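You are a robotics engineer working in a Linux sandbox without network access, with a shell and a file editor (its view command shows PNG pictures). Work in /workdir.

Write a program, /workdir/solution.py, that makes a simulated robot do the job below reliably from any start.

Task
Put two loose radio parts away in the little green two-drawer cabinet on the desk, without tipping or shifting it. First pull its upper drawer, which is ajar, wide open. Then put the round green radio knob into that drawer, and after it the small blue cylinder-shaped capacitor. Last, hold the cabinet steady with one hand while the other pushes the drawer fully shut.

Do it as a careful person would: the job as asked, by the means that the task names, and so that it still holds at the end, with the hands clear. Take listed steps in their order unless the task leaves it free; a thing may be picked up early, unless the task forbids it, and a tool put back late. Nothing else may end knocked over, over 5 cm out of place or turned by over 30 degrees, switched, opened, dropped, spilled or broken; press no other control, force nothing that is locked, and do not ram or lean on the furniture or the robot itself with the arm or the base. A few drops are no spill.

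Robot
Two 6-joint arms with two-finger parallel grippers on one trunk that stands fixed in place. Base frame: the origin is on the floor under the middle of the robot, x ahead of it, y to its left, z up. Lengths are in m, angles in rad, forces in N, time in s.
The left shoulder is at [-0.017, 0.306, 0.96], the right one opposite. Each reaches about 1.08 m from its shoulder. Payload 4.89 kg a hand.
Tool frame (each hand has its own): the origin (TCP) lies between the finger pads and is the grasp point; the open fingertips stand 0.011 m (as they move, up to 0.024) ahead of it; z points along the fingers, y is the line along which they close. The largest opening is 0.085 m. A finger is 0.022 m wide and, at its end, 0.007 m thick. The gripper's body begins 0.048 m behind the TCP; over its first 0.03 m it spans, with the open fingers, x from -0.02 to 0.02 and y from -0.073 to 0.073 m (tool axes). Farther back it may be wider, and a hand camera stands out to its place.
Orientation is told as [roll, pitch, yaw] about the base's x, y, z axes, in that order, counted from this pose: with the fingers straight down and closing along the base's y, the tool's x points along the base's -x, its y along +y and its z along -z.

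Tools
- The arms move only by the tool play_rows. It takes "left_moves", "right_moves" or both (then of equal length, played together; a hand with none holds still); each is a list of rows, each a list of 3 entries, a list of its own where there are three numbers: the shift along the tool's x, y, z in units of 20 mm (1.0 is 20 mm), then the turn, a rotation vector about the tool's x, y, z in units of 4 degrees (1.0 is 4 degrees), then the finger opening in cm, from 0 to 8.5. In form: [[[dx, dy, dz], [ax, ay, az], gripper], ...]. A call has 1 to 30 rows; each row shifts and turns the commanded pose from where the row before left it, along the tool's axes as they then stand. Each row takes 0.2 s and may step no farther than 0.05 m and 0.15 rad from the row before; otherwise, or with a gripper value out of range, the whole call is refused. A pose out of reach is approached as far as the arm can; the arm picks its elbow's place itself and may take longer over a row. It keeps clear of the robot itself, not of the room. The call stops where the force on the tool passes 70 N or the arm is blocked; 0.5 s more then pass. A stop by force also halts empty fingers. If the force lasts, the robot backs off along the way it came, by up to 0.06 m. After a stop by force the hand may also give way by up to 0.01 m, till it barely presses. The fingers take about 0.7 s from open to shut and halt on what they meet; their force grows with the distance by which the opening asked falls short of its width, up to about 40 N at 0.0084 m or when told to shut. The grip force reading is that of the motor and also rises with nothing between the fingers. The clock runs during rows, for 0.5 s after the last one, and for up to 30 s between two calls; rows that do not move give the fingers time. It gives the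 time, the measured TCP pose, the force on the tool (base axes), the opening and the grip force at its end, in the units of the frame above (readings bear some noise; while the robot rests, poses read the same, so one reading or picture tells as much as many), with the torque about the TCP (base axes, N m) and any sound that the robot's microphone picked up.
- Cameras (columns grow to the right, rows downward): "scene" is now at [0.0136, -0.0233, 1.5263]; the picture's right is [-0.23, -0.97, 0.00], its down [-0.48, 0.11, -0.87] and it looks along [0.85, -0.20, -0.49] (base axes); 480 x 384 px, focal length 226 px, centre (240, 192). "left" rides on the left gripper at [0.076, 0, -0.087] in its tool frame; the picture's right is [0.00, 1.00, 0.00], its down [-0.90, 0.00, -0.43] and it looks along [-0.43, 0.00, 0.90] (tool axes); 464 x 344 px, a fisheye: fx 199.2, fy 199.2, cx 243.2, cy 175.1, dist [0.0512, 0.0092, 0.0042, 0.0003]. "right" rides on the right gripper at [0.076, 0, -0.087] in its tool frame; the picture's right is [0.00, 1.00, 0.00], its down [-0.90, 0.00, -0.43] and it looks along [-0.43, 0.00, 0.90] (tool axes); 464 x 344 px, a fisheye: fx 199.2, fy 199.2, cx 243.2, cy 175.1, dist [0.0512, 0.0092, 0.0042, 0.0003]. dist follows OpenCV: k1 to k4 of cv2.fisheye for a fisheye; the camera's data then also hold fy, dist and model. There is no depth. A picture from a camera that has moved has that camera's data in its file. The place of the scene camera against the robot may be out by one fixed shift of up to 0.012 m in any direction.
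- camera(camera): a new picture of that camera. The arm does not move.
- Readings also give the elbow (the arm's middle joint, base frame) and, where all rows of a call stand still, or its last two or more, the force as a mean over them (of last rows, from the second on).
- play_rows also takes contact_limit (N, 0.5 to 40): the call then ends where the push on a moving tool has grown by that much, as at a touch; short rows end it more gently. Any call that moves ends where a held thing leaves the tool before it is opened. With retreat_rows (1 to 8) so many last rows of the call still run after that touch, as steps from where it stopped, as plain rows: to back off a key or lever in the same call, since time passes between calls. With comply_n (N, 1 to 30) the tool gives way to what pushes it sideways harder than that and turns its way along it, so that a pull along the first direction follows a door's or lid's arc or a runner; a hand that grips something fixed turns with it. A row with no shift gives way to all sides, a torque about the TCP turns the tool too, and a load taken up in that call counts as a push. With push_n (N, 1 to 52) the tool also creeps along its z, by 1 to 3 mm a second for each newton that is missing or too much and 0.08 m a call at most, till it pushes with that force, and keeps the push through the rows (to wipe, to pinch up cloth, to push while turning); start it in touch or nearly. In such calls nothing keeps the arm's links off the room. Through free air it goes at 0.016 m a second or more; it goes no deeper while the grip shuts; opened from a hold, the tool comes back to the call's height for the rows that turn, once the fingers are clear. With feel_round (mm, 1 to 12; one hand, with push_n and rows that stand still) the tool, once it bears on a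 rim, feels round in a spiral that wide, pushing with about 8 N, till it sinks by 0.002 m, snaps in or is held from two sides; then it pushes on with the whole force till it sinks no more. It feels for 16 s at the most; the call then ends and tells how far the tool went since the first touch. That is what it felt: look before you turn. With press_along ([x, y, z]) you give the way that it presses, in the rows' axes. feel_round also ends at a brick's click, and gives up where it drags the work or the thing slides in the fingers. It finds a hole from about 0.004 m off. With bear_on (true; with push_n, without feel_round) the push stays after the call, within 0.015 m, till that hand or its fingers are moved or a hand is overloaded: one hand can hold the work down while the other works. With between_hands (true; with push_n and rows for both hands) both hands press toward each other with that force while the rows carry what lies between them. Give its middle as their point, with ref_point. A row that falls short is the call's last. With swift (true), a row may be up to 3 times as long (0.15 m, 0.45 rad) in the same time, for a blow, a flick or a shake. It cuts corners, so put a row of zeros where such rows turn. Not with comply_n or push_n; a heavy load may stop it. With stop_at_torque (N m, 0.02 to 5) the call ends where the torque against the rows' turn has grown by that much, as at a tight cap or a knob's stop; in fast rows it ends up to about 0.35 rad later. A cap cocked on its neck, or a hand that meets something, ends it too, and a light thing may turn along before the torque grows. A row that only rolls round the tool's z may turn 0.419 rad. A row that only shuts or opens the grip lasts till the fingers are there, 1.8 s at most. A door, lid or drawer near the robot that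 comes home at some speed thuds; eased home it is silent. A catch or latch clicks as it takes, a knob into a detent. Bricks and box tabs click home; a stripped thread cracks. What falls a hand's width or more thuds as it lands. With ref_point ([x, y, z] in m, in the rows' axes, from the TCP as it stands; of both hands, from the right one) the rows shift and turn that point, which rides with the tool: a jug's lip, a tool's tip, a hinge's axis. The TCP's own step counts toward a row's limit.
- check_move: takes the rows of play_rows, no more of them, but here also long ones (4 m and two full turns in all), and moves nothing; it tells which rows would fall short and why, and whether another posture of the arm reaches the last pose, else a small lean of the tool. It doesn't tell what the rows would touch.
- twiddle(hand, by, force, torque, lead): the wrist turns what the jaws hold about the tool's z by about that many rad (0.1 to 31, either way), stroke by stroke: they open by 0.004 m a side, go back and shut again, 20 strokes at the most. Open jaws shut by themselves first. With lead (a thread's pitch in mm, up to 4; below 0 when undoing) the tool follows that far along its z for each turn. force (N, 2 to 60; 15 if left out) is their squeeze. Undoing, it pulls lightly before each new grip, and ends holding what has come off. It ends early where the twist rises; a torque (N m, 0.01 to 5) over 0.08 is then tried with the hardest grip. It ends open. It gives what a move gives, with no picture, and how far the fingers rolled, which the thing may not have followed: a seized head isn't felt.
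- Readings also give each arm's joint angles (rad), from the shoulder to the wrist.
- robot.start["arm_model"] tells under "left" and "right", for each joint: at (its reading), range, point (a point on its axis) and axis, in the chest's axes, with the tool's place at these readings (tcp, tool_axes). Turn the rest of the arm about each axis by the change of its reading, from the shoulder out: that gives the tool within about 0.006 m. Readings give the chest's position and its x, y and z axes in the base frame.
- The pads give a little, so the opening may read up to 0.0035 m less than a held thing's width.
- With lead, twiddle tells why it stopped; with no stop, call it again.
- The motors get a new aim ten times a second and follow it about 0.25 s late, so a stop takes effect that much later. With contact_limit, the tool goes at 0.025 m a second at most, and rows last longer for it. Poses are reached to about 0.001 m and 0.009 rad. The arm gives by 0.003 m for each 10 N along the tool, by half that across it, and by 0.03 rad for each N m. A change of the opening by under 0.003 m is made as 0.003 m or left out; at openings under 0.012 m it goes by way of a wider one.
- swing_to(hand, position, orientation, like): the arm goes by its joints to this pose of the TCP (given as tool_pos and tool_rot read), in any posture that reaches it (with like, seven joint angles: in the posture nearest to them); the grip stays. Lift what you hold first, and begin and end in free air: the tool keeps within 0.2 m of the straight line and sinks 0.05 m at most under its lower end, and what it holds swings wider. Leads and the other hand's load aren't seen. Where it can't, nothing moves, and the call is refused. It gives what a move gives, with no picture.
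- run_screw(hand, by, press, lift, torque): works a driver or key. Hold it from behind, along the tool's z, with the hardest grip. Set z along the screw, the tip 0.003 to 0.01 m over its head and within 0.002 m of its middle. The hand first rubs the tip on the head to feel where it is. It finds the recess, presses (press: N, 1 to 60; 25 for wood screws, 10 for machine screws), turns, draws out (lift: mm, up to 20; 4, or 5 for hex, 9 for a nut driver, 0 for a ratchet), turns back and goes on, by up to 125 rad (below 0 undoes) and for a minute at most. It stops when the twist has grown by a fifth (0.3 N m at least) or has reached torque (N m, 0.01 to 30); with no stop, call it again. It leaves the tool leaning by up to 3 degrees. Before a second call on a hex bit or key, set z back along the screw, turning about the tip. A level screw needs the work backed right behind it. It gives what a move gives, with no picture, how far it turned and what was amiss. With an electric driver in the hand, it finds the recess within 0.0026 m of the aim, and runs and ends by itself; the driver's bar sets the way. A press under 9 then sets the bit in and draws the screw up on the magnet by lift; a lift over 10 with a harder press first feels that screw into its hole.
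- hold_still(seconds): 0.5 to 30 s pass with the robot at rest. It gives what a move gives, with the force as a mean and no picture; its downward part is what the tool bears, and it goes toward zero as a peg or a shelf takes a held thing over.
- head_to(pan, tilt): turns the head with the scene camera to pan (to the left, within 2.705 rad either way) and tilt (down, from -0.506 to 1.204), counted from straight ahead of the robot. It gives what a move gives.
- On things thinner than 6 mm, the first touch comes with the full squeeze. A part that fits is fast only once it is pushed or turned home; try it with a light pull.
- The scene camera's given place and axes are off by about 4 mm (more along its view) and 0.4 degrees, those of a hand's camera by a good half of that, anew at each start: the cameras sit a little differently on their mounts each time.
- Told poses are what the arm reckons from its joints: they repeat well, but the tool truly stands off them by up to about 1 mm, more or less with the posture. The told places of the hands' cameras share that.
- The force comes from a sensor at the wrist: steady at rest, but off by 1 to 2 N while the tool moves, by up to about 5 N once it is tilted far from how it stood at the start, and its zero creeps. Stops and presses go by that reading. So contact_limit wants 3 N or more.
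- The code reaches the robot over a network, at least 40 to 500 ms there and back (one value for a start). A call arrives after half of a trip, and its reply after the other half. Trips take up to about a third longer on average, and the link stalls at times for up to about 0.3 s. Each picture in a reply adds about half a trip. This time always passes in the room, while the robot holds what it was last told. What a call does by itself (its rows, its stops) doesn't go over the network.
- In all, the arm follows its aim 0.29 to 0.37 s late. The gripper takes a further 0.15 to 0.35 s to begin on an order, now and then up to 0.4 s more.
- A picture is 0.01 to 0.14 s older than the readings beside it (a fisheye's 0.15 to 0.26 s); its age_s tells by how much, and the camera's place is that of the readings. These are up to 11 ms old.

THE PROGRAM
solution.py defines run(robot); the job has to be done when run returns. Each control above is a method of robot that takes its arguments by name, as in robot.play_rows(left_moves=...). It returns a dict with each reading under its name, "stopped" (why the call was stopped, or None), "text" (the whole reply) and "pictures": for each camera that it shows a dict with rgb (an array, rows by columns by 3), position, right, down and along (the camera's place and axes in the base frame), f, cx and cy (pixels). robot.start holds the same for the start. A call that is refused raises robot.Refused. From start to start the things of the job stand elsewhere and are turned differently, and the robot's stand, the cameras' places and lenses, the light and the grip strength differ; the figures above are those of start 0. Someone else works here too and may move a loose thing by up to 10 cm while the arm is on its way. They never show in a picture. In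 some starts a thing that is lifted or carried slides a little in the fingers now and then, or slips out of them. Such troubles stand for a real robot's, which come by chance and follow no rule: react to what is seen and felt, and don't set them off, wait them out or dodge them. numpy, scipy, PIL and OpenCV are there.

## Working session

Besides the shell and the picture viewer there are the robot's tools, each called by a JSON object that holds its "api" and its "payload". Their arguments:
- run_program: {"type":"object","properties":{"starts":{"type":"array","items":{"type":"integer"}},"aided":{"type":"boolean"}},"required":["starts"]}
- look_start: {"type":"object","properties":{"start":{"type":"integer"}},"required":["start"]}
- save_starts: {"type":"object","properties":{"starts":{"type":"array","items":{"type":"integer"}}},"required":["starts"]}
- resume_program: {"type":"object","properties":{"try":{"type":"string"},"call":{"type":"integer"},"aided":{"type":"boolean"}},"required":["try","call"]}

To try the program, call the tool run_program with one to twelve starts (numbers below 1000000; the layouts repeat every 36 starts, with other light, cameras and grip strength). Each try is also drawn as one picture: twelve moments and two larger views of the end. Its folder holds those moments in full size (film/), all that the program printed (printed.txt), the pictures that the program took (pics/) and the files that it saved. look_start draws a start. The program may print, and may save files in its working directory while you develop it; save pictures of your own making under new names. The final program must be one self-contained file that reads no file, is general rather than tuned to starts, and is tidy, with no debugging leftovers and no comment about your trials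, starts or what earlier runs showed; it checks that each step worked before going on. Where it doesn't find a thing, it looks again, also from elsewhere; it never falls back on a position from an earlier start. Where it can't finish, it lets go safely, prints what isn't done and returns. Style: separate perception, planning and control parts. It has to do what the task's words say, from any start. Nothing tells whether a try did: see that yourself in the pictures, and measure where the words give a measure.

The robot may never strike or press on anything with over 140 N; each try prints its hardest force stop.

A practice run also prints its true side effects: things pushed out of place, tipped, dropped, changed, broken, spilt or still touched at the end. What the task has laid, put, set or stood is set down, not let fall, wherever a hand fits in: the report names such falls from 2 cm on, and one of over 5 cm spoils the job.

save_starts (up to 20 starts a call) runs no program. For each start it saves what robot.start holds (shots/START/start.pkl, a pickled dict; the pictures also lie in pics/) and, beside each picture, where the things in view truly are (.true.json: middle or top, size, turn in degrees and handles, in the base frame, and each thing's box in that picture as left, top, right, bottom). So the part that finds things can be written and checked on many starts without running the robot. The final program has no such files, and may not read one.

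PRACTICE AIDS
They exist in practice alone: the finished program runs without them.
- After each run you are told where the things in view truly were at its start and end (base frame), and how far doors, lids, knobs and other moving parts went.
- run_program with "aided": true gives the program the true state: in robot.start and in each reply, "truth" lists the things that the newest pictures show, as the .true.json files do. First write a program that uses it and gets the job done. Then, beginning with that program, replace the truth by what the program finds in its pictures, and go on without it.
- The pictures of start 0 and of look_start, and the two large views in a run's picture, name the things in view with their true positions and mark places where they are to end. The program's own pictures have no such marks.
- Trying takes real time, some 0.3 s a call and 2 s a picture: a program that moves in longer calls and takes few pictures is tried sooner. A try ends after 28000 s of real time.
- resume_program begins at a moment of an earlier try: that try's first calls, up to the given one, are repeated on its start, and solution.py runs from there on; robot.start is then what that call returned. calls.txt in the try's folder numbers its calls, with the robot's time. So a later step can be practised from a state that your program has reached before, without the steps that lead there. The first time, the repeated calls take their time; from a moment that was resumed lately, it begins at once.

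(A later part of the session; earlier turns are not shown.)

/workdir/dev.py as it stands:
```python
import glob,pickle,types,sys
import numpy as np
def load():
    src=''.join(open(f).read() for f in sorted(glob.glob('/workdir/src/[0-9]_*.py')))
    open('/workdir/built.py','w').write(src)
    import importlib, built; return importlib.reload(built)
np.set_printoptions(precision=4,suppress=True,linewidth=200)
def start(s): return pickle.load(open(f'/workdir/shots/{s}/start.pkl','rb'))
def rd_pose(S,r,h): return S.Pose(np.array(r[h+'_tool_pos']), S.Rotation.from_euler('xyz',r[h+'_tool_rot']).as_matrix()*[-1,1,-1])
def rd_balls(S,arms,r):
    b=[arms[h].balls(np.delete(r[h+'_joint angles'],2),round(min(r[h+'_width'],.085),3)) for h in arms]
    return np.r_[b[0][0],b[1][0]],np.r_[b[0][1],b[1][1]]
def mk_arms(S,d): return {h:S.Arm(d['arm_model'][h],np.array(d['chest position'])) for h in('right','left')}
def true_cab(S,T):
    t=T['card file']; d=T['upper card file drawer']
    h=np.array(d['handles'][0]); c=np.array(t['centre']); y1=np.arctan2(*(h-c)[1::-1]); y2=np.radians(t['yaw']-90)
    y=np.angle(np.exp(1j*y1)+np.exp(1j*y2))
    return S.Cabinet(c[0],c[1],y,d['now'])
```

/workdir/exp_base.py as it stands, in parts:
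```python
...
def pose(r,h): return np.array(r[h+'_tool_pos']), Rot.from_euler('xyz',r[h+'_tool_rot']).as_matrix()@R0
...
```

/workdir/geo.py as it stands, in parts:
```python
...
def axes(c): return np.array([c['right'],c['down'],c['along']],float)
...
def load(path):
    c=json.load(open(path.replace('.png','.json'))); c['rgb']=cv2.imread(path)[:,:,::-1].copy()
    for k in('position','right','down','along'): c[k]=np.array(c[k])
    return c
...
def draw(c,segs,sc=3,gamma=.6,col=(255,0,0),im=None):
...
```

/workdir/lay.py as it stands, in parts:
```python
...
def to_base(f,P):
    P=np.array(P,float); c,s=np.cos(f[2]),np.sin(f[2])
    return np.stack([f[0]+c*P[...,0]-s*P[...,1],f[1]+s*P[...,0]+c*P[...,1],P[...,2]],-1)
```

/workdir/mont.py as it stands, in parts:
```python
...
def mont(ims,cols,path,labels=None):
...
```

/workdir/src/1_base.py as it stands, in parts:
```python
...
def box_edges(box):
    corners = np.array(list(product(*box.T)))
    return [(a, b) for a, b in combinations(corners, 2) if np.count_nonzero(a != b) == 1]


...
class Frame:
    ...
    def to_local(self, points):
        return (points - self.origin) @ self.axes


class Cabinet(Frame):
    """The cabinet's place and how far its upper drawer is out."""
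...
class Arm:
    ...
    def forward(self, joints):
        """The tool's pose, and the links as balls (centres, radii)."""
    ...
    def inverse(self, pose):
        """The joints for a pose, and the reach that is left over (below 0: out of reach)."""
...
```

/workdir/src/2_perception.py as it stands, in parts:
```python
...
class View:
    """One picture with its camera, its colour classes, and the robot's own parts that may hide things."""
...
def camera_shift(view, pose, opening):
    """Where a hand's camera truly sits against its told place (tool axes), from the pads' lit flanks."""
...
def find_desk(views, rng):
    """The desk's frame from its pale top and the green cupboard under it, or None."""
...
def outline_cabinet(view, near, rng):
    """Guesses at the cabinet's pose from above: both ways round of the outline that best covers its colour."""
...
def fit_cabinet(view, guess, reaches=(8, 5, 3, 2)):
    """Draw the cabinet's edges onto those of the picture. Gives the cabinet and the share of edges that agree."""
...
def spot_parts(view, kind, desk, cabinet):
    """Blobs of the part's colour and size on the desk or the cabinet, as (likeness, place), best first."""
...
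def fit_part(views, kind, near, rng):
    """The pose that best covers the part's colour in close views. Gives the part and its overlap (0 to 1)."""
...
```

View /workdir/start0/pics/000_scene.png

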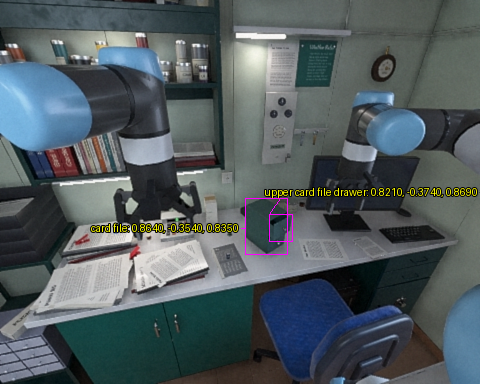

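```bash
cd /workdir && cat mont.py geo.py && cat solution.py && cat runs/007_start4/printed.txt | head -60 && python -c "
import pickle
from mont import mont
sh=pickle.load(open('runs/005_start4/shots.pkl','rb'))
s0=pickle.load(open('runs/004_start0/shots.pkl','rb'))
print(len(sh),len(s0))
print(sh[0][2])
print(sh[0][3].keys())
mont([s[1]['rgb'] for s in sh[:8]]+[s0[i][1]['rgb'] for i in (0,7,8,9)],4,'v/a.png')
"
```

```text
import sys,pickle,numpy as np,cv2
def mont(ims,cols,path,labels=None):
    h=max(i.shape[0] for i in ims);w=max(i.shape[1] for i in ims)
    rows=(len(ims)+cols-1)//cols
    M=np.zeros((rows*h,cols*w,3),np.uint8)
    for k,i in enumerate(ims):
        if i.ndim==2: i=np.dstack([i]*3)
        i=np.ascontiguousarray(i).copy()
        if labels: cv2.putText(i,str(labels[k]),(4,16),0,0.55,(255,255,0),2)
        M[k//cols*h:k//cols*h+i.shape[0],k%cols*w:k%cols*w+i.shape[1]]=i
    cv2.imwrite(path,M[:,:,::-1])
if __name__=='__main__':
    cam=sys.argv[1]; S=[int(a) for a in sys.argv[3:]]
    mont([pickle.load(open(f'shots/{s}/start.pkl','rb'))['pictures'][cam]['rgb'] for s in S],3,sys.argv[2],S)
import numpy as np,cv2,json,pickle
def axes(c): return np.array([c['right'],c['down'],c['along']],float)
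def project(c,P):
    q=(np.asarray(P,float)-np.asarray(c['position']))@axes(c).T
    if c.get('model')=='fisheye':
        r=np.hypot(q[...,0],q[...,1])+1e-12; th=np.arctan2(r,q[...,2]); k=c['dist']; t2=th*th
        d=th*(1+t2*(k[0]+t2*(k[1]+t2*(k[2]+t2*k[3]))))
        return np.stack([c['cx']+c['f']*d*q[...,0]/r,c['cy']+c['fy']*d*q[...,1]/r],-1)
    return np.stack([c['cx']+c['f']*q[...,0]/q[...,2],c['cy']+c['f']*q[...,1]/q[...,2]],-1)
def rays(c,uv):
    uv=np.asarray(uv,float); x=(uv[...,0]-c['cx'])/c['f']; y=(uv[...,1]-c['cy'])/c.get('fy',c['f'])
    if c.get('model')=='fisheye':
        d=np.hypot(x,y)+1e-12; k=c['dist']; th=d.copy()
        for _ in range(12):
            t2=th*th; th=d/(1+t2*(k[0]+t2*(k[1]+t2*(k[2]+t2*k[3]))))
        q=np.stack([np.sin(th)*x/d,np.sin(th)*y/d,np.cos(th)],-1)
    else:
        q=np.stack([x,y,np.ones_like(x)],-1); q/=np.linalg.norm(q,axis=-1,keepdims=True)
    return q@axes(c)
def tri(obs):
    A=np.zeros((3,3));b=np.zeros(3)
    for c,uv in obs:
        d=rays(c,uv);M=np.eye(3)-np.outer(d,d);A+=M;b+=M@c['position']
    p=np.linalg.solve(A,b); return p,[np.round(project(c,p)-uv,1) for c,uv in obs]
def hit(c,uv,z):
    d=rays(c,uv); p=np.asarray(c['position']); return p+d*((z-p[2])/d[...,2])[...,None]
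def load(path):
    c=json.load(open(path.replace('.png','.json'))); c['rgb']=cv2.imread(path)[:,:,::-1].copy()
    for k in('position','right','down','along'): c[k]=np.array(c[k])
    return c
def boxedges(lo,hi):
    import itertools
    C=[np.array(p) for p in itertools.product(*zip(lo,hi))]
    return [(a,b) for i,a in enumerate(C) for b in C[i+1:] if (a!=b).sum()==1]
def draw(c,segs,sc=3,gamma=.6,col=(255,0,0),im=None):
    if im is None: im=cv2.resize((255*(c['rgb']/255.)**gamma).astype(np.uint8),None,fx=sc,fy=sc,interpolation=cv2.INTER_CUBIC)
    for a,b in segs:
        P=np.linspace(a,b,30)
        P=P[(P-c['position'])@c['along']>0.02]
        if len(P)<2: continue
        uv=(project(c,P)+.5)*sc-.5
        cv2.polylines(im,[np.round(uv*8).astype(np.int32)],False,col,1,cv2.LINE_AA,3)
    return im
import numpy as np, pickle, time
from scipy.spatial.transform import Rotation as Rot
np.set_printoptions(precision=4,suppress=True,linewidth=200)
R0=np.diag([-1.,1,-1])
def pose(r,h): return np.array(r[h+'_tool_pos']), Rot.from_euler('xyz',r[h+'_tool_rot']).as_matrix()@R0
def ori(yaw,tilt=0): return (Rot.from_euler('z',yaw,degrees=True)*Rot.from_euler('y',-tilt,degrees=True)).as_matrix()@R0
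class X:
    def __init__(s,robot): s.robot=robot; s.r=robot.start; s.shots=[]; s.T={}; s.upd(s.r)
    def upd(s,r):
        for t in r.get('truth',[]): s.T[t['name']]=t
    def go(s,h,p,R,g=8.5,step=.04,still=2,**kw):
        p0,Ra=pose(s.r,h); p=np.array(p)
        rv=Rot.from_matrix(Ra.T@R).as_rotvec()
        n=int(max(np.linalg.norm(p-p0)/step,np.linalg.norm(rv)/.14))+1
        rows=[]
        for k in range(n):
            Rk=Ra@Rot.from_rotvec(rv*k/n).as_matrix()
            rows.append([(Rk.T@(p-p0)/n/.02).tolist(),(rv/n/np.radians(4)).tolist(),g])
        rows+= [[[0,0,0],[0,0,0],g]]*still
        for i in range(0,len(rows),30):
            r=s.robot.play_rows(**{h+'_moves':rows[i:i+30]},**kw)
            if r['stopped']: break
        s.r=r; s.upd(r)
        print('GO',r['time_s'],p,'err',pose(r,h)[0]-p,'F',r[h+'_force'],r.get(h+'_mean force'),'w',r[h+'_width'],r[h+'_grip_force'],r['stopped'],[ (k,v) for k,v in r.items() if 'sound' in k or 'heard' in k])
    def snap(s,c):
        r=s.robot.camera(camera=c); s.upd(r); s.shots.append((c,r['pictures'][c],dict(s.T),{k:v for k,v in s.r.items() if k not in('pictures','truth')})); pickle.dump(s.shots,open('shots.pkl','wb'))
    def cab(s):
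        t=s.T['card file']; d=s.T['upper card file drawer']
        h=np.array(d['handles'][0]); c=np.array(t['centre']); a=h-c; a[2]=0; a/=np.linalg.norm(a)
        print('   cab',c,t['yaw'],t['tilt'],'slide',d['now'])
        return np.array([c[0],c[1],.735]),a,d['now']
def run(robot):
    x=X(robot)
    x.go('left',[.55,.25,1.15],ori(0)); 
    for p,o in (([.72,.1,1.0],ori(0,20)),([.85,.05,.93],ori(0,35)),([.85,-.12,.93],ori(0,35))):
        x.go('left',p,o); x.snap('left')
    x.go('left',[.55,.25,1.15],ori(0)); 
    for p,o in (([.7,-.6,1.1],ori(0,30)),([.75,-.5,1.08],ori(-30,50)),([.85,-.45,1.05],ori(-60,30)),([.92,-.45,1.0],ori(0,35)),([.95,-.3,1.0],ori(0,35)),([.85,-.3,1.15],ori(30,60)),([.5,-.5,1.15],ori(0,0))):
        x.go('right',p,o); x.snap('right')
    x.go('right',[.45,-.7,1.1],ori(0))
    x.snap('scene')
    seen={}
    for s in x.shots:
        for n,t in s[2].items(): seen[n]=t
    for n,t in seen.items(): print(n,t.get('centre'),t.get('size'),t.get('yaw'),t.get('foot_top_z'))
GO 3.0 [0.55 0.25 1.15] err [-0.0002  0.     -0.0003] F [-0.1, 0.1, 0.3] [0.41, 0.28, 0.15] w 0.0851 0.0 None []
GO 5.8 [0.72 0.1  1.  ] err [-0.0002  0.0004 -0.0002] F [-0.9, 0.1, -0.4] [0.12, -0.47, -0.32] w 0.0851 0.1 None []
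GO 8.4 [0.85 0.05 0.93] err [ 0.0003 -0.0004  0.0011] F [-0.2, 0.7, -0.5] [0.54, -0.07, -0.12] w 0.0851 0.0 None []
GO 11.3 [ 0.85 -0.12  0.93] err [ 0.      0.     -0.0002] F [-0.7, -0.6, -0.2] [0.08, -0.77, -0.15] w 0.0851 0.1 None []
GO 15.9 [0.55 0.25 1.15] err [0.001  0.0011 0.    ] F [0.1, -0.6, -0.1] [-0.73, -0.2, -0.12] w 0.0851 0.1 None []
GO 18.8 [ 0.7 -0.6  1.1] err [ 0.      0.0002 -0.0006] F [0.5, -0.9, -0.6] [1.44, -0.65, -0.25] w 0.0851 0.1 None []
GO 21.6 [ 0.75 -0.5   1.08] err [0.0004 0.0004 0.0006] F [0.9, -1.4, -1.0] [0.72, -1.31, -0.52] w 0.0851 0.0 None []
GO 24.3 [ 0.85 -0.45  1.05] err [-0.0002 -0.0001  0.    ] F [0.8, -0.9, 0.3] [0.66, -0.56, -0.34] w 0.0851 0.1 None []
GO 27.7 [ 0.92 -0.45  1.  ] err [-0.0005 -0.0004  0.0002] F [1.6, -0.6, -0.4] [1.48, -0.38, -0.44] w 0.0851 0.1 None []
GO 30.2 [ 0.95 -0.3   1.  ] err [-0.0001  0.0002 -0.0005] F [0.5, -0.5, -0.3] [0.78, -0.1, -0.13] w 0.0851 0.0 None []
GO 33.0 [ 0.85 -0.3   1.15] err [-0.0011  0.0002 -0.0003] F [1.9, -0.1, -1.1] [0.99, 0.2, -0.44] w 0.0851 0.0 None []
GO 36.9 [ 0.5  -0.5   1.15] err [0.0003 0.0008 0.0015] F [0.3, 0.7, 0.6] [-0.43, -0.03, 0.47] w 0.0851 0.1 None []
GO 39.9 [ 0.45 -0.7   1.1 ] err [ 0.0005 -0.0004 -0.0006] F [-0.1, -0.1, 0.2] [0.02, -0.54, 0.41] w 0.0851 0.0 None []
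upper card file drawer [0.671, -0.392, 0.869] None None None
radio knob [0.752, -0.242, 0.743] [0.028, 0.028, 0.017] 82.0 [0.735, 0.752]
inside of the upper card file drawer None [0.1, 0.139] -112.0 None
capacitor [0.73, -0.15, 0.755] [0.018, 0.018, 0.028] -90.0 [0.741, 0.77]
card file [0.715, -0.409, 0.835] [0.12, 0.16, 0.2] -112.0 [0.735, 0.935]
radio notes [0.739, 0.107, 0.76] None None None
booklet [1.053, -0.01, 1.161] [0.15, 0.25, 0.009] -2.0 [1.156, 1.165]
paper clamp jaw [0.851, 0.279, 0.755] None None None
paper clamp [0.85, 0.28, 0.742] [0.06, 0.022, 0.014] -50.0 [0.735, 0.749]
adding machine clear key [0.937, 0.095, 0.766] None None None
adding machine zero key [0.937, 0.125, 0.766] None None None
adding machine two key [0.964, 0.095, 0.766] None None None
adding machine one key [0.964, 0.125, 0.766] None None None
adding machine three key [0.964, 0.065, 0.766] None None None
adding machine total key [0.964, 0.035, 0.766] None None None
adding machine minus key [0.991, 0.035, 0.766] None None None
adding machine six key [0.991, 0.065, 0.766] None None None
cardboard box [1.05, -0.11, 0.81] [0.06, 0.11, 0.15] -90.0 [0.735, 0.885]
rechargeable battery [1.121, -0.586, 1.057] [0.014, 0.014, 0.05] -90.0 [1.032, 1.082]
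adding machine plus key [1.018, 0.035, 0.766] None None None
desk light switch [1.114, -0.225, 0.966] None None None
monitor [0.85, -0.86, 0.94] [0.5, 0.16, 0.41] -104.0 [0.735, 1.145]
letter [0.69, -0.616, 0.735] None None None
lower card file drawer [0.694, -0.401, 0.771] None None None
cellar key [1.122, -0.66, 1.165] [0.03, 0.004, 0.084] -90.0 [1.122, 1.207]
rent book [0.65, -0.85, 0.737] [0.1, 0.14, 0.005] -84.0 [0.735, 0.74]
terminal block [0.96, -0.55, 0.742] [0.03, 0.016, 0.014] 129.0 [0.735, 0.749]
letterbox key [1.122, -0.74, 1.165] [0.03, 0.004, 0.084] -90.0 [1.122, 1.207]
storage tin [0.994, -0.115, 1.495] [0.034, 0.034, 0.059] -101.0 [1.465, 1.524]
glasses case [1.06, -0.45, 0.753] [0.15, 0.06, 0.036] -85.0 [0.735, 0.771]
paperweight [1.05, -0.33, 0.757] [0.06, 0.09, 0.045] -70.0 [0.735, 0.78]
wire spool [1.08, -0.7, 0.744] [0.036, 0.036, 0.018] 55.0 [0.735, 0.753]
weather board reset key [1.13, -0.52, 1.065] None None None
9 10
{'upper card file drawer': {'name': 'upper card file drawer', 'centre': [0.671, -0.392, 0.869], 'handles': [[0.601, -0.364, 0.883]], 'moves': 'slides', 'axis': [-0.93, 0.37, 0.0], 'now': 0.025, 'shut_open': [0.0, 0.116]}, 'radio knob': {'name': 'radio knob', 'centre': [0.752, -0.242, 0.743], 'size': [0.028, 0.028, 0.017], 'yaw': 82.0, 'tilt': 0, 'foot_top_z': [0.735, 0.752]}, 'inside of the upper card file drawer': {'name': 'inside of the upper card file drawer', 'top': [0.683, -0.396, 0.846], 'size': [0.1, 0.139], 'yaw': -112.0}, 'capacitor': {'name': 'capacitor', 'centre': [0.73, -0.15, 0.755], 'size': [0.018, 0.018, 0.028], 'yaw': -90.0, 'tilt': 0, 'foot_top_z': [0.741, 0.77]}, 'card file': {'name': 'card file', 'centre': [0.715, -0.409, 0.835], 'size': [0.12, 0.16, 0.2], 'yaw': -112.0, 'tilt': 0, 'foot_top_z': [0.735, 0.935]}, 'lower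 card file drawer': {'name': 'lower card file drawer', 'centre': [0.694, -0.401, 0.771], 'handles': [[0.624, -0.373, 0.785]], 'moves': 'slides', 'axis': [-0.93, 0.37, 0.0], 'now': 0.0, 'shut_open': [0.0, 0.116]}, 'booklet': {'name': 'booklet', 'centre': [0.722, -0.15, 0.738], 'size': [0.12, 0.19, 0.006], 'yaw': -82.0, 'tilt': 0, 'foot_top_z': [0.735, 0.741]}, 'letter': {'name': 'letter', 'centre': [0.69, -0.616, 0.735], 'corners': [[0.788, -0.533, 0.736], [0.645, -0.495, 0.735], [0.591, -0.698, 0.735], [0.734, -0.736, 0.735]], 'top_z': 0.736, 'own_corners': [[0.591, -0.698, 0.735], [0.734, -0.736, 0.735], [0.788, -0.533, 0.736], [0.645, -0.495, 0.735]], 'lies_open': 1.0}}
dict_keys(['stopped', 'text', 'time_s', 'left_tool_pos', 'left_tool_rot', 'left_force', 'left_mean force', 'left_torque', 'left_width', 'left_grip_force', 'left_joint angles', 'left_elbow', 'right_tool_pos', 'right_tool_rot', 'right_force', 'right_mean force', 'right_torque', 'right_width', 'right_grip_force', 'right_joint angles', 'right_elbow', "right joints allow a turn about the tool's z of", 'chest position', 'chest axes', 'head pan, tilt'])
```

View /workdir/v/a.png

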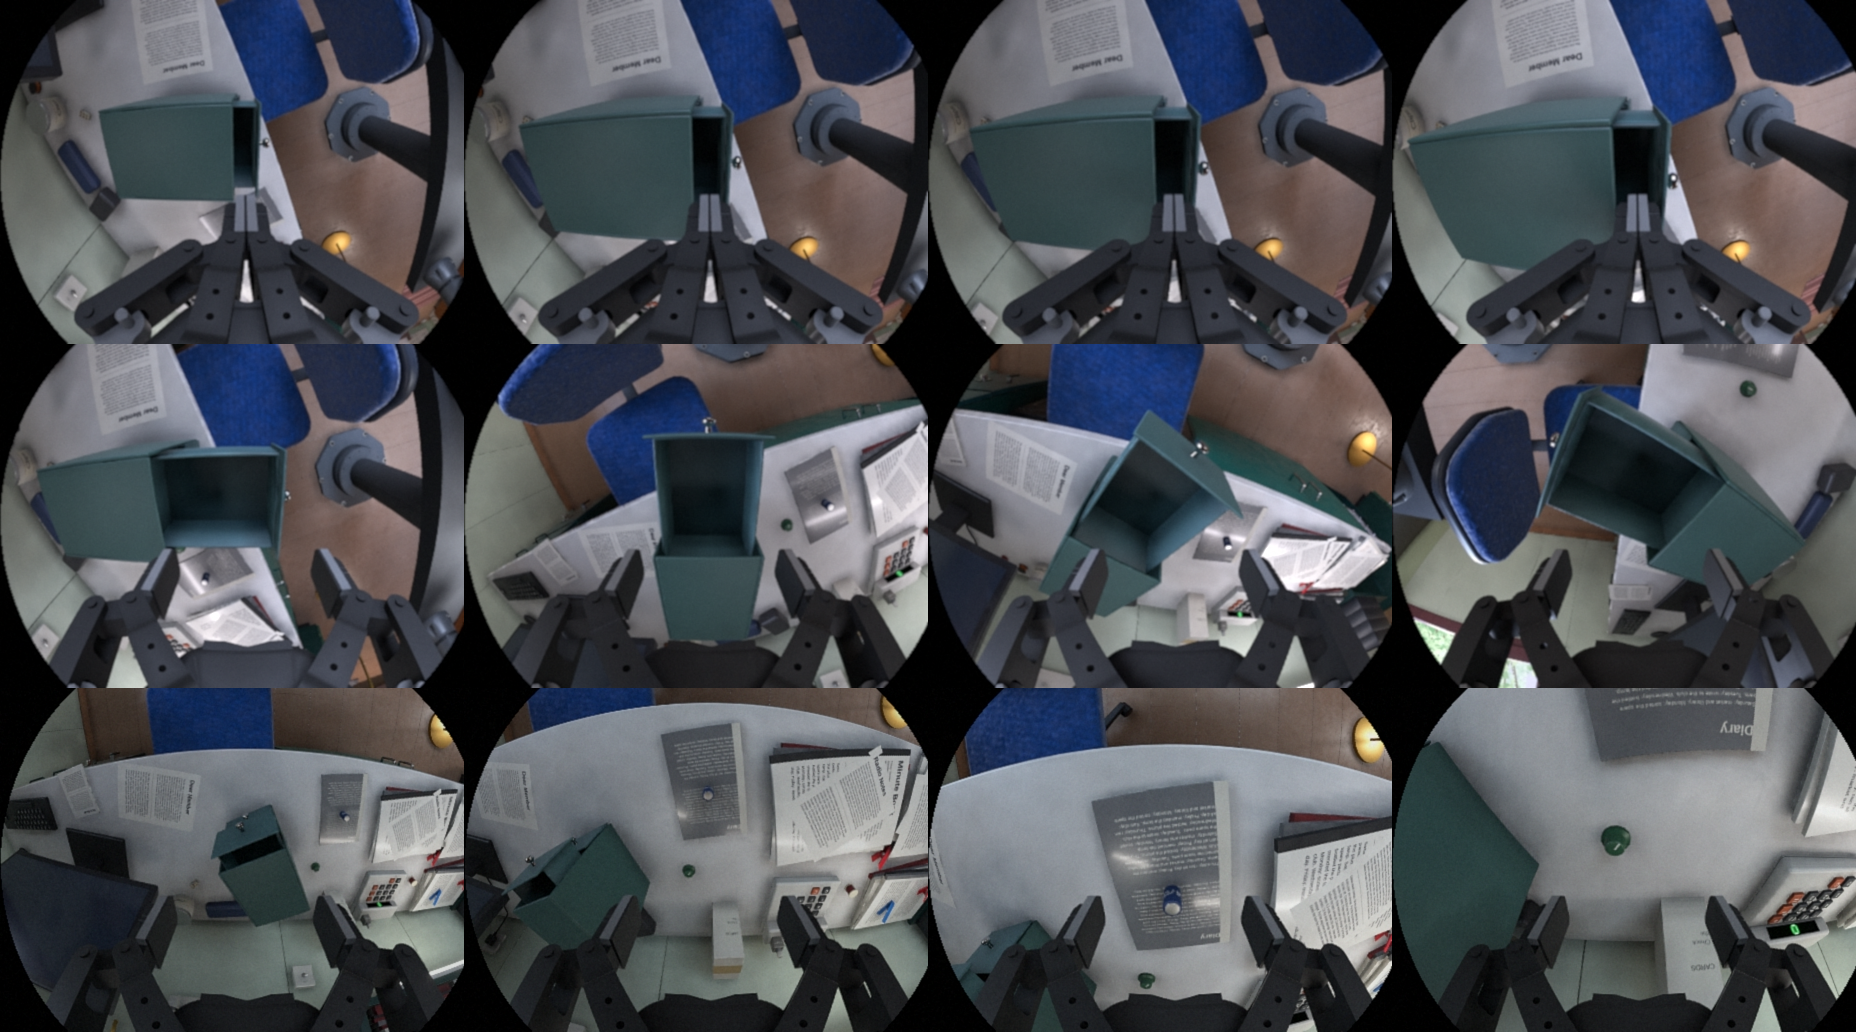

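```bash
cd /workdir && cat > t_close.py <<'EOF'
from dev import *
import lay,time,geo
from mont import mont
S=load(); rng=np.random.default_rng(0); ims=[]
for run,s in (('005_start4',4),('005_start13',13),('007_start4',4)):
    d=start(s); arms=mk_arms(S,d); V={c:S.View(p,rd_balls(S,arms,d)) for c,p in d['pictures'].items()}
    desk=S.find_desk(list(V.values()),rng)
    for i,(c,p,T,r) in enumerate(pickle.load(open(f'runs/{run}/shots.pkl','rb'))):
        if c=='scene': continue
        B=rd_balls(S,arms,r); pose=rd_pose(S,r,c)
        fw,_=arms[c].forward(np.delete(r[c+'_joint angles'],2)); q,_=arms[c].inverse(pose)
        v=S.View(p,B); sh=S.camera_shift(v,pose,min(r[c+'_width'],.085))
        tc=true_cab(S,T); t=time.time()
        out=[]
        if tc.slide<.06:
            G=S.outline_cabinet(v,tc.origin+rng.normal(size=3)*[.02,.02,0],rng)
            F=[S.fit_cabinet(v,g) for g in G]
            out=[round(f[1],2) for f in F]
            cab,a=max(F,key=lambda f:f[1])
        else: cab,a=S.fit_cabinet(v,S.Cabinet(*(tc.state+rng.normal(size=4)*[.004,.004,.03,.004])))
        v2=S.View(p,B,pose.axes@sh); cab2,a2=S.fit_cabinet(v2,cab)
        def e(cab): return np.r_[tc.to_local(cab.origin)[:2]*1e3,np.degrees((cab.yaw-tc.yaw+np.pi)%(2*np.pi)-np.pi),(cab.slide-tc.slide)*1e3].round(1)
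        print(run,i,c,'fk',np.round(np.linalg.norm(fw.point-pose.point)*1e3,1),np.abs(q-np.delete(r[c+'_joint angles'],2)).max().round(3),'sh',(sh*1e3).round(1),out,'%.2f'%a,e(cab),'%.2f'%a2,e(cab2),'%.1fs'%(time.time()-t))
        for k,n in ((S.KNOB,'radio knob'),(S.CAPACITOR,'capacitor')):
            sp=S.spot_parts(v,k,desk,cab)
            if sp:
                pt,o=S.fit_part([v],k,sp[0][1],rng)
                print('      ',n,[(round(float(l),2),((pl-T[n]['centre'])*1e3).round(1)) for l,pl in sp],'fit',((pt.centre-T[n]['centre'])*1e3).round(1),pt.upright,'%.2f'%o)
        ims.append(geo.draw(p,[(cab.to_base(a),cab.to_base(b)) for bx in cab.sheets for a,b in S.box_edges(bx)],sc=1))
mont(ims[:20],5,'v/a.png')
EOF
python t_close.py
```

```text
005_start4 0 right fk 0.7 0.001 sh [ 4.9 -1.  -5.9] [np.float64(0.68), np.float64(0.54), np.float64(0.84), np.float64(0.63)] 0.84 [ 1.7  1.7  0.5 -1.9] 0.76 [-3.9  4.6 -0.4  4.8] 0.8s
005_start4 1 right fk 0.8 0.001 sh [ 5.2 -1.3 -5.8] [np.float64(0.61), np.float64(0.49), np.float64(0.86), np.float64(0.66)] 0.86 [ 1.4  1.1  0.4 -1.2] 0.50 [ 0.3  2.2 -2.8  0.5] 0.8s
005_start4 2 right fk 1.0 0.001 sh [ 5.  -1.1 -6.1] [np.float64(0.57), np.float64(0.46), np.float64(0.81), np.float64(0.62)] 0.81 [ 1.5  1.5  0.5 -2.1] 0.47 [ 0.7  2.5 -2.6  0.1] 0.8s
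005_start4 3 right fk 0.2 0.001 sh [ 4.7 -1.2 -5.4] [np.float64(0.59), np.float64(0.54), np.float64(0.69), np.float64(0.59)] 0.69 [ 1.6  1.4  0.7 -0.2] 0.64 [-0.8  4.6 -0.4  1. ] 0.9s
005_start4 4 right fk 0.8 0.001 sh [-1.5 -1.4  1. ] [] 0.82 [ 1.8  1.3  0.5 -3.6] 0.81 [ 1.2 -0.2  0.5 -4.6] 0.2s
       capacitor [(0.13, array([-0.9, -3. , -6. ]))] fit [ 3.8  3.7 -6. ] True 0.14
005_start4 5 right fk 0.4 0.001 sh [-1.3 -1.2  1.8] [] 0.84 [ 0.8 -0.6  0.1 -0.8] 0.70 [ 1.   0.9 -0.  -2.3] 0.2s
       radio knob [(0.47, array([-6.6, -2.4,  0.5])), (0.34, array([342.2, 371.3,   0.5]))] fit [-8.8 -2.9  6. ] False 0.43
       capacitor [(0.32, array([ 371.3, -362.3,   -6. ])), (0.29, array([-1.4, -0.5, -6. ])), (0.21, array([ 336.8, -244.8,   -6. ]))] fit [ 381.6 -361.   -11. ] False 0.33
005_start4 6 right fk 0.5 0.002 sh [-1.8 -1.7  1.5] [] 0.48 [ 1.4 -3.5  3.8 -1.1] 0.75 [ 2.  -1.   0.4 -2.8] 0.2s
       radio knob [(0.77, array([354.3, 380.1,   0.5]))] fit [343.9 369.    6. ] False 0.73
       capacitor [(0.11, array([ 2.6,  1.5, -6. ]))] fit [ 8.3  6.4 -6. ] True 0.12
005_start4 7 right fk 0.9 0.002 sh [-1.1 -0.8  1.3] [] 0.78 [ 0.2 -1.2 -0.1  1.8] 0.77 [1.  0.4 0.1 0.7] 0.2s
       radio knob [(0.84, array([-5.1,  0.5,  0.5]))] fit [-6.7  1.1  6. ] False 0.49
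005_start4 8 right fk 0.6 0.001 sh [-1.5 -1.1  1.4] [np.float64(0.47), np.float64(0.5), np.float64(0.75), np.float64(0.6)] 0.75 [ 1.5  0.9 -0.1 -1.3] 0.70 [ 1.  -0.5 -0.  -1.8] 0.9s
       capacitor [(0.43, array([-1.7, -2.9, -6. ]))] fit [ 0.6  4.4 -6. ] True 0.38
005_start13 0 right fk 0.4 0.001 sh [ 4.8  2.1 -4.3] [np.float64(0.64), np.float64(0.55), np.float64(0.81), np.float64(0.67)] 0.81 [-7.   0.5 -0.1  2.6] 0.58 [-8.5  1.6  0.1  7.7] 0.8s
       capacitor [(0.43, array([ 4.2, -6. , -6. ]))] fit [ 5.3  1.1 -6. ] True 0.50
005_start13 1 right fk 0.8 0.002 sh [ 5.2  2.5 -4.8] [np.float64(0.62), np.float64(0.54), np.float64(0.77), np.float64(0.6)] 0.77 [-8.  -0.  -0.4  4.4] 0.63 [-11.    3.2  -1.7  10.9] 0.9s
       capacitor [(0.66, array([ 3. , -4.4, -6. ]))] fit [ 5.3  2.7 -6. ] True 0.59
005_start13 2 right fk 0.6 0.001 sh [ 5.1  2.1 -4.6] [np.float64(0.61), np.float64(0.6), np.float64(0.66), np.float64(0.54)] 0.66 [-7.8 -0.3 -0.5  4.8] 0.63 [-12.3   2.2  -2.1  12.5] 0.9s
       capacitor [(0.68, array([ 3. , -3.6, -6. ]))] fit [ 4.5  2.9 -6. ] True 0.63
005_start13 3 right fk 0.3 0.002 sh [ 4.9  2.5 -4.6] [np.float64(0.52), np.float64(0.51), np.float64(0.55), np.float64(0.46)] 0.55 [-9.7 -3.2 -2.8  2.4] 0.53 [-14.9  -1.1  -4.5   7.9] 0.8s
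       capacitor [(0.78, array([ 3.2, -2. , -6. ]))] fit [ 3.9  2.6 -6. ] True 0.68
005_start13 4 right fk 0.6 0.001 sh [ 1.3 -1.   0.1] [] 0.77 [-9.7  0.1  0.1  5.8] 0.78 [-10.5   1.4   0.1   5.8] 0.2s
       capacitor [(0.27, array([ 387.4, -376.4,   -6. ]))] fit [ 383.9 -374.   -11. ] False 0.19
005_start13 5 right fk 0.4 0.001 sh [ 1.8 -0.9  0.6] [] 0.85 [-1.5  3.2  0.1  1.8] 0.89 [0.7 4.1 0.1 1.5] 0.2s
       capacitor [(0.19, array([-3.1, -6.6, -6. ]))] fit [ 2.9 -2.5 -6. ] True 0.32
005_start13 6 right fk 1.2 0.001 sh [ 1.5 -0.9  0.4] [] 0.82 [-3.6  3.1 -0.2  1.9] 0.82 [-2.4  4.5 -0.2  1.3] 0.2s
005_start13 7 right fk 0.5 0.001 sh [ 1.7 -0.7  0.2] [] 0.50 [-1.4  7.1  4.2 -0.7] 0.53 [ 0.1  6.   4.2 -1.5] 0.2s
       radio knob [(1.0, array([-5.3,  2.2,  0.5]))] fit [-8.7  3.3  6. ] False 0.61
       capacitor [(0.24, array([-6.1, -2. , -6. ]))] fit [-1.7  0.9 -6. ] True 0.30
005_start13 8 right fk 0.4 0.001 sh [ 1.3 -0.7  0.2] [np.float64(0.61), np.float64(0.49), np.float64(0.8), np.float64(0.62)] 0.80 [-8.2 -0.1  0.   3.5] 0.81 [-8.7  1.2  0.   3.3] 0.9s
       radio knob [(0.35, array([138.7, 414.9,   0.5]))] fit [141.8 417.2   0.5] True 0.61
       capacitor [(0.56, array([ 3.4, -5. , -6. ]))] fit [ 5.3  1.5 -6. ] True 0.57
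007_start4 0 left fk 0.3 0.001 sh [-1.9  0.1  2.7] [np.float64(0.62), np.float64(0.62), np.float64(0.42), np.float64(0.41)] 0.62 [-15.9 -16.4 146.7   0. ] 0.71 [-16.  -16.  149.3   0. ] 0.8s
       radio knob [(1.0, array([-1.7,  8.6,  0.5]))] fit [-3.  13.4  6. ] False 0.65
       capacitor [(1.0, array([-0.8,  2.3, -6. ]))] fit [ 3.2 -4.  -6. ] True 0.60
007_start4 1 left fk 1.3 0.002 sh [-2.2  0.3  2.6] [0.0, 0.0, 0.0, 0.0] 0.00 [ 147.1  -68.1 -101.8    0. ] 0.00 [ 147.1  -68.1 -101.8    0. ] 0.5s
007_start4 2 left fk 0.3 0.001 sh [-2.3  0.3  2.3] [0.0, 0.0, 0.0, 0.0] 0.00 [ 148.4  -75.  -179.3    0. ] 0.00 [ 148.4  -75.  -179.3    0. ] 0.5s
007_start4 3 right fk 0.9 0.001 sh [-1.5 -1.5  1.6] [np.float64(0.53), np.float64(0.4), np.float64(0.94), np.float64(0.94)] 0.94 [ 2.8  1.2  0.6 -0. ] 0.92 [ 0.6  2.3  0.8 -0.1] 0.8s
       radio knob [(0.93, array([325. , 390.2,   0.5]))] fit [325.2 393.5   0.5] True 0.65
       capacitor [(0.48, array([ 254.8, -672.3,   -6. ])), (0.19, array([ 383.7, -870.1,   -6. ])), (0.1, array([ 200.8, -833.1,   -6. ]))] fit [ 257.4 -668.    -6. ] True 0.13
007_start4 4 right fk 0.8 0.001 sh [-2.4 -0.9  2.4] [np.float64(0.46), np.float64(0.38), np.float64(0.79), np.float64(0.79)] 0.79 [ 1.7 -0.7  0.1  0. ] 0.93 [-1.8  0.6  0.   0. ] 0.8s
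       capacitor [(0.39, array([ 282.2, -605.2,   -6. ]))] fit [ 287.6 -611.7   -6. ] True 0.18
007_start4 5 right fk 0.6 0.001 sh [-1.4 -1.2  1.6] [np.float64(0.51), np.float64(0.51), np.float64(0.34), np.float64(0.57)] 0.57 [-19.8 -75.1  90.   27.3] 0.58 [-20.5 -74.1  90.   28. ] 0.8s
       capacitor [(0.73, array([ 132.4, -896. ,   -6. ])), (0.42, array([ 107.7, -974.9,   -6. ]))] fit [ 134.2 -910.8   -6. ] True 0.29
007_start4 6 right fk 0.8 0.001 sh [-1.9 -1.1  1.7] [0.0, 0.0, 0.0, 0.0] 0.00 [ 57.8  65.7 131.7   0. ] 0.00 [ 57.8  65.7 131.7   0. ] 0.5s
       radio knob [(1.0, array([313.7, 391.7,   0.5]))] fit [314.8 396.9   0.5] True 0.72
007_start4 7 right fk 0.7 0.002 sh [-2.  -1.1  1.6] [0.0, 0.0, 0.0, 0.0] 0.00 [  66.6   10.6 -147.3    0. ] 0.00 [  66.6   10.6 -147.3    0. ] 0.5s
       radio knob [(0.86, array([310.8, 379.8,   0.5]))] fit [310.2 382.2   0.5] True 0.60
007_start4 8 right fk 1.3 0.002 sh [-2.7 -1.   2.6] [0.0, 0.0, 0.0, 0.0] 0.00 [ 46.4  17.7 160.3   0. ] 0.00 [ 46.4  17.7 160.3   0. ] 0.5s
       radio knob [(1.0, array([310.6, 365.7,   0.5]))] fit [306.4 357.4   6. ] False 0.66
007_start4 9 right fk 0.8 0.001 sh [-1.8 -1.1  1.5] [np.float64(0.53), np.float64(0.38), np.float64(0.8), np.float64(0.65)] 0.80 [ 1.7  0.6  0.3 -2. ] 0.79 [ 0.9  1.5  0.1 -2.5] 0.8s
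```

View /workdir/v/a.png

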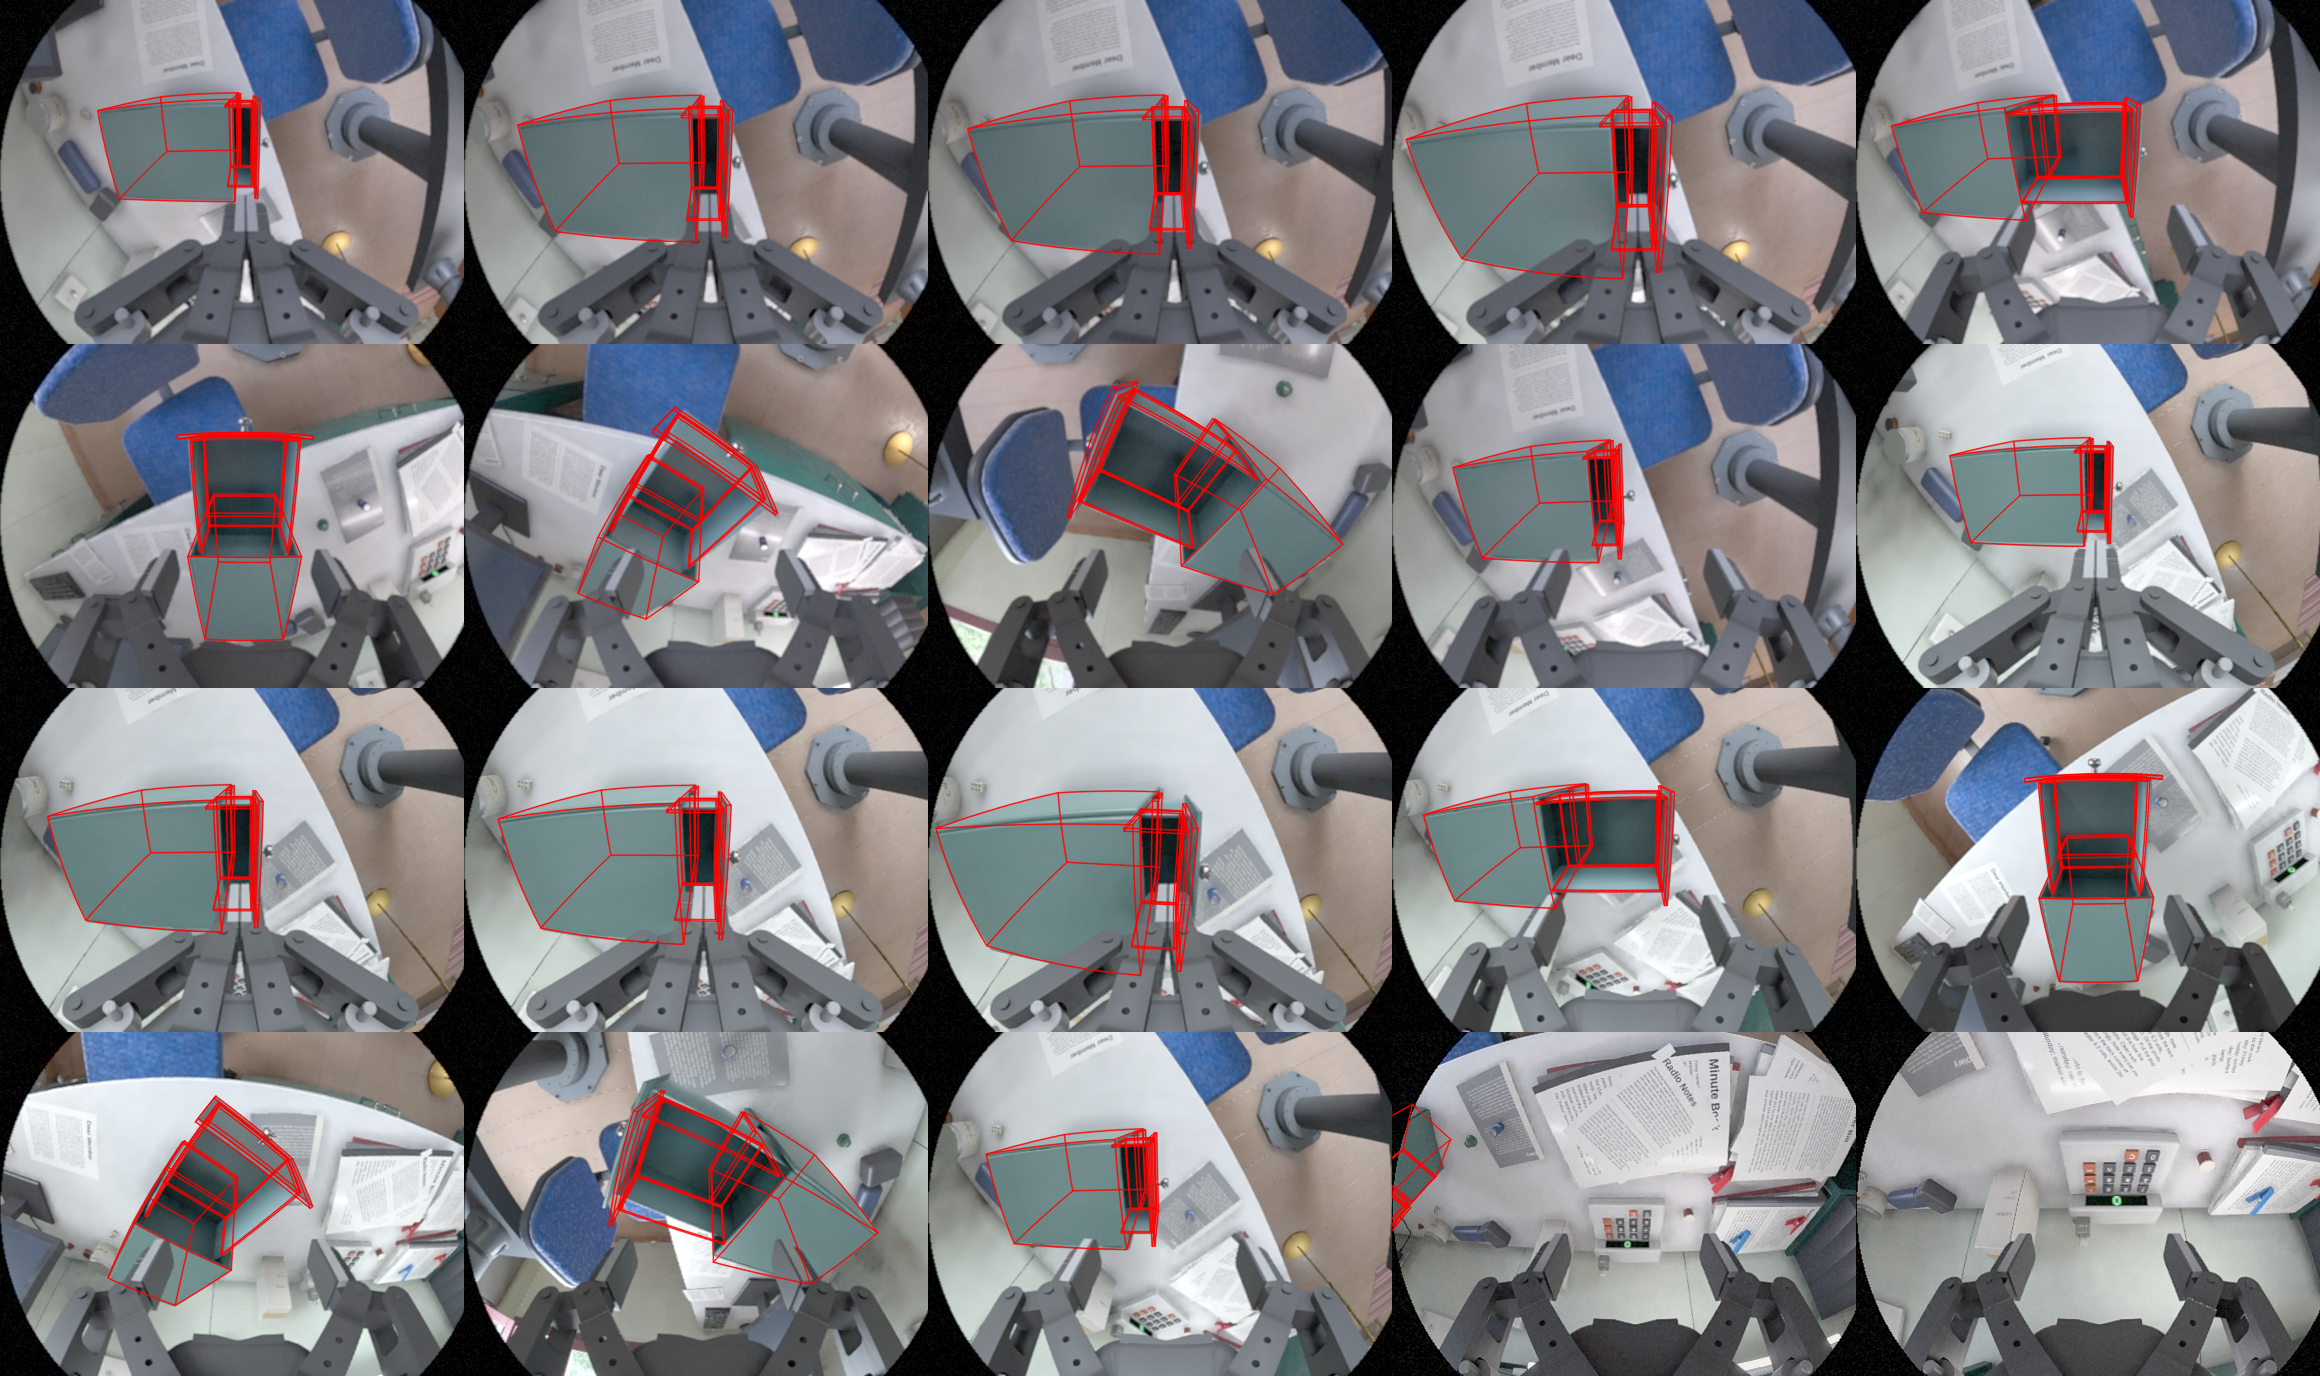

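```bash
cd /workdir && cat > t_ov.py <<'EOF'
from dev import *
import geo
from mont import mont
S=load(); ims=[]
sh=pickle.load(open(f'runs/005_start13/shots.pkl','rb'))
for i in (0,4,5,7):
    c,p,T,r=sh[i]; cab=true_cab(S,T); print(T['card file'],T['upper card file drawer'], p['age_s'] if 'age_s' in p else p.keys(), {k:p[k] for k in ('f','fy','cx','cy','dist')})
    ims.append(geo.draw(p,[(cab.to_base(a),cab.to_base(b)) for bx in cab.boxes for a,b in S.box_edges(bx)],sc=2))
mont(ims,2,'v/a.png')
EOF
python t_ov.py
```

```text
{'name': 'card file', 'centre': [0.806, -0.334, 0.835], 'size': [0.12, 0.16, 0.2], 'yaw': -124.0, 'tilt': 0, 'foot_top_z': [0.735, 0.935]} {'name': 'upper card file drawer', 'centre': [0.767, -0.308, 0.869], 'handles': [[0.704, -0.266, 0.883]], 'moves': 'slides', 'axis': [-0.83, 0.55, 0.0], 'now': 0.025, 'shut_open': [0.0, 0.116]} 0.204 {'f': 199.2, 'fy': 199.2, 'cx': 243.2, 'cy': 175.1, 'dist': array([0.0512, 0.0092, 0.0042, 0.0003])}
{'name': 'card file', 'centre': [0.795, -0.327, 0.835], 'size': [0.12, 0.16, 0.2], 'yaw': -123.0, 'tilt': 0, 'foot_top_z': [0.735, 0.935]} {'name': 'upper card file drawer', 'centre': [0.682, -0.253, 0.869], 'handles': [[0.619, -0.212, 0.883]], 'moves': 'slides', 'axis': [-0.84, 0.55, 0.0], 'now': 0.1122, 'shut_open': [0.0, 0.116]} 0.223 {'f': 199.2, 'fy': 199.2, 'cx': 243.2, 'cy': 175.1, 'dist': array([0.0512, 0.0092, 0.0042, 0.0003])}
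{'name': 'card file', 'centre': [0.795, -0.327, 0.835], 'size': [0.12, 0.16, 0.2], 'yaw': -123.0, 'tilt': 0, 'foot_top_z': [0.735, 0.935]} {'name': 'upper card file drawer', 'centre': [0.682, -0.253, 0.869], 'handles': [[0.619, -0.212, 0.883]], 'moves': 'slides', 'axis': [-0.84, 0.55, 0.0], 'now': 0.1122, 'shut_open': [0.0, 0.116]} 0.215 {'f': 199.2, 'fy': 199.2, 'cx': 243.2, 'cy': 175.1, 'dist': array([0.0512, 0.0092, 0.0042, 0.0003])}
{'name': 'card file', 'centre': [0.795, -0.327, 0.835], 'size': [0.12, 0.16, 0.2], 'yaw': -123.0, 'tilt': 0, 'foot_top_z': [0.735, 0.935]} {'name': 'upper card file drawer', 'centre': [0.682, -0.253, 0.869], 'handles': [[0.619, -0.212, 0.883]], 'moves': 'slides', 'axis': [-0.84, 0.55, 0.0], 'now': 0.1122, 'shut_open': [0.0, 0.116]} 0.23 {'f': 199.2, 'fy': 199.2, 'cx': 243.2, 'cy': 175.1, 'dist': array([0.0512, 0.0092, 0.0042, 0.0003])}
```

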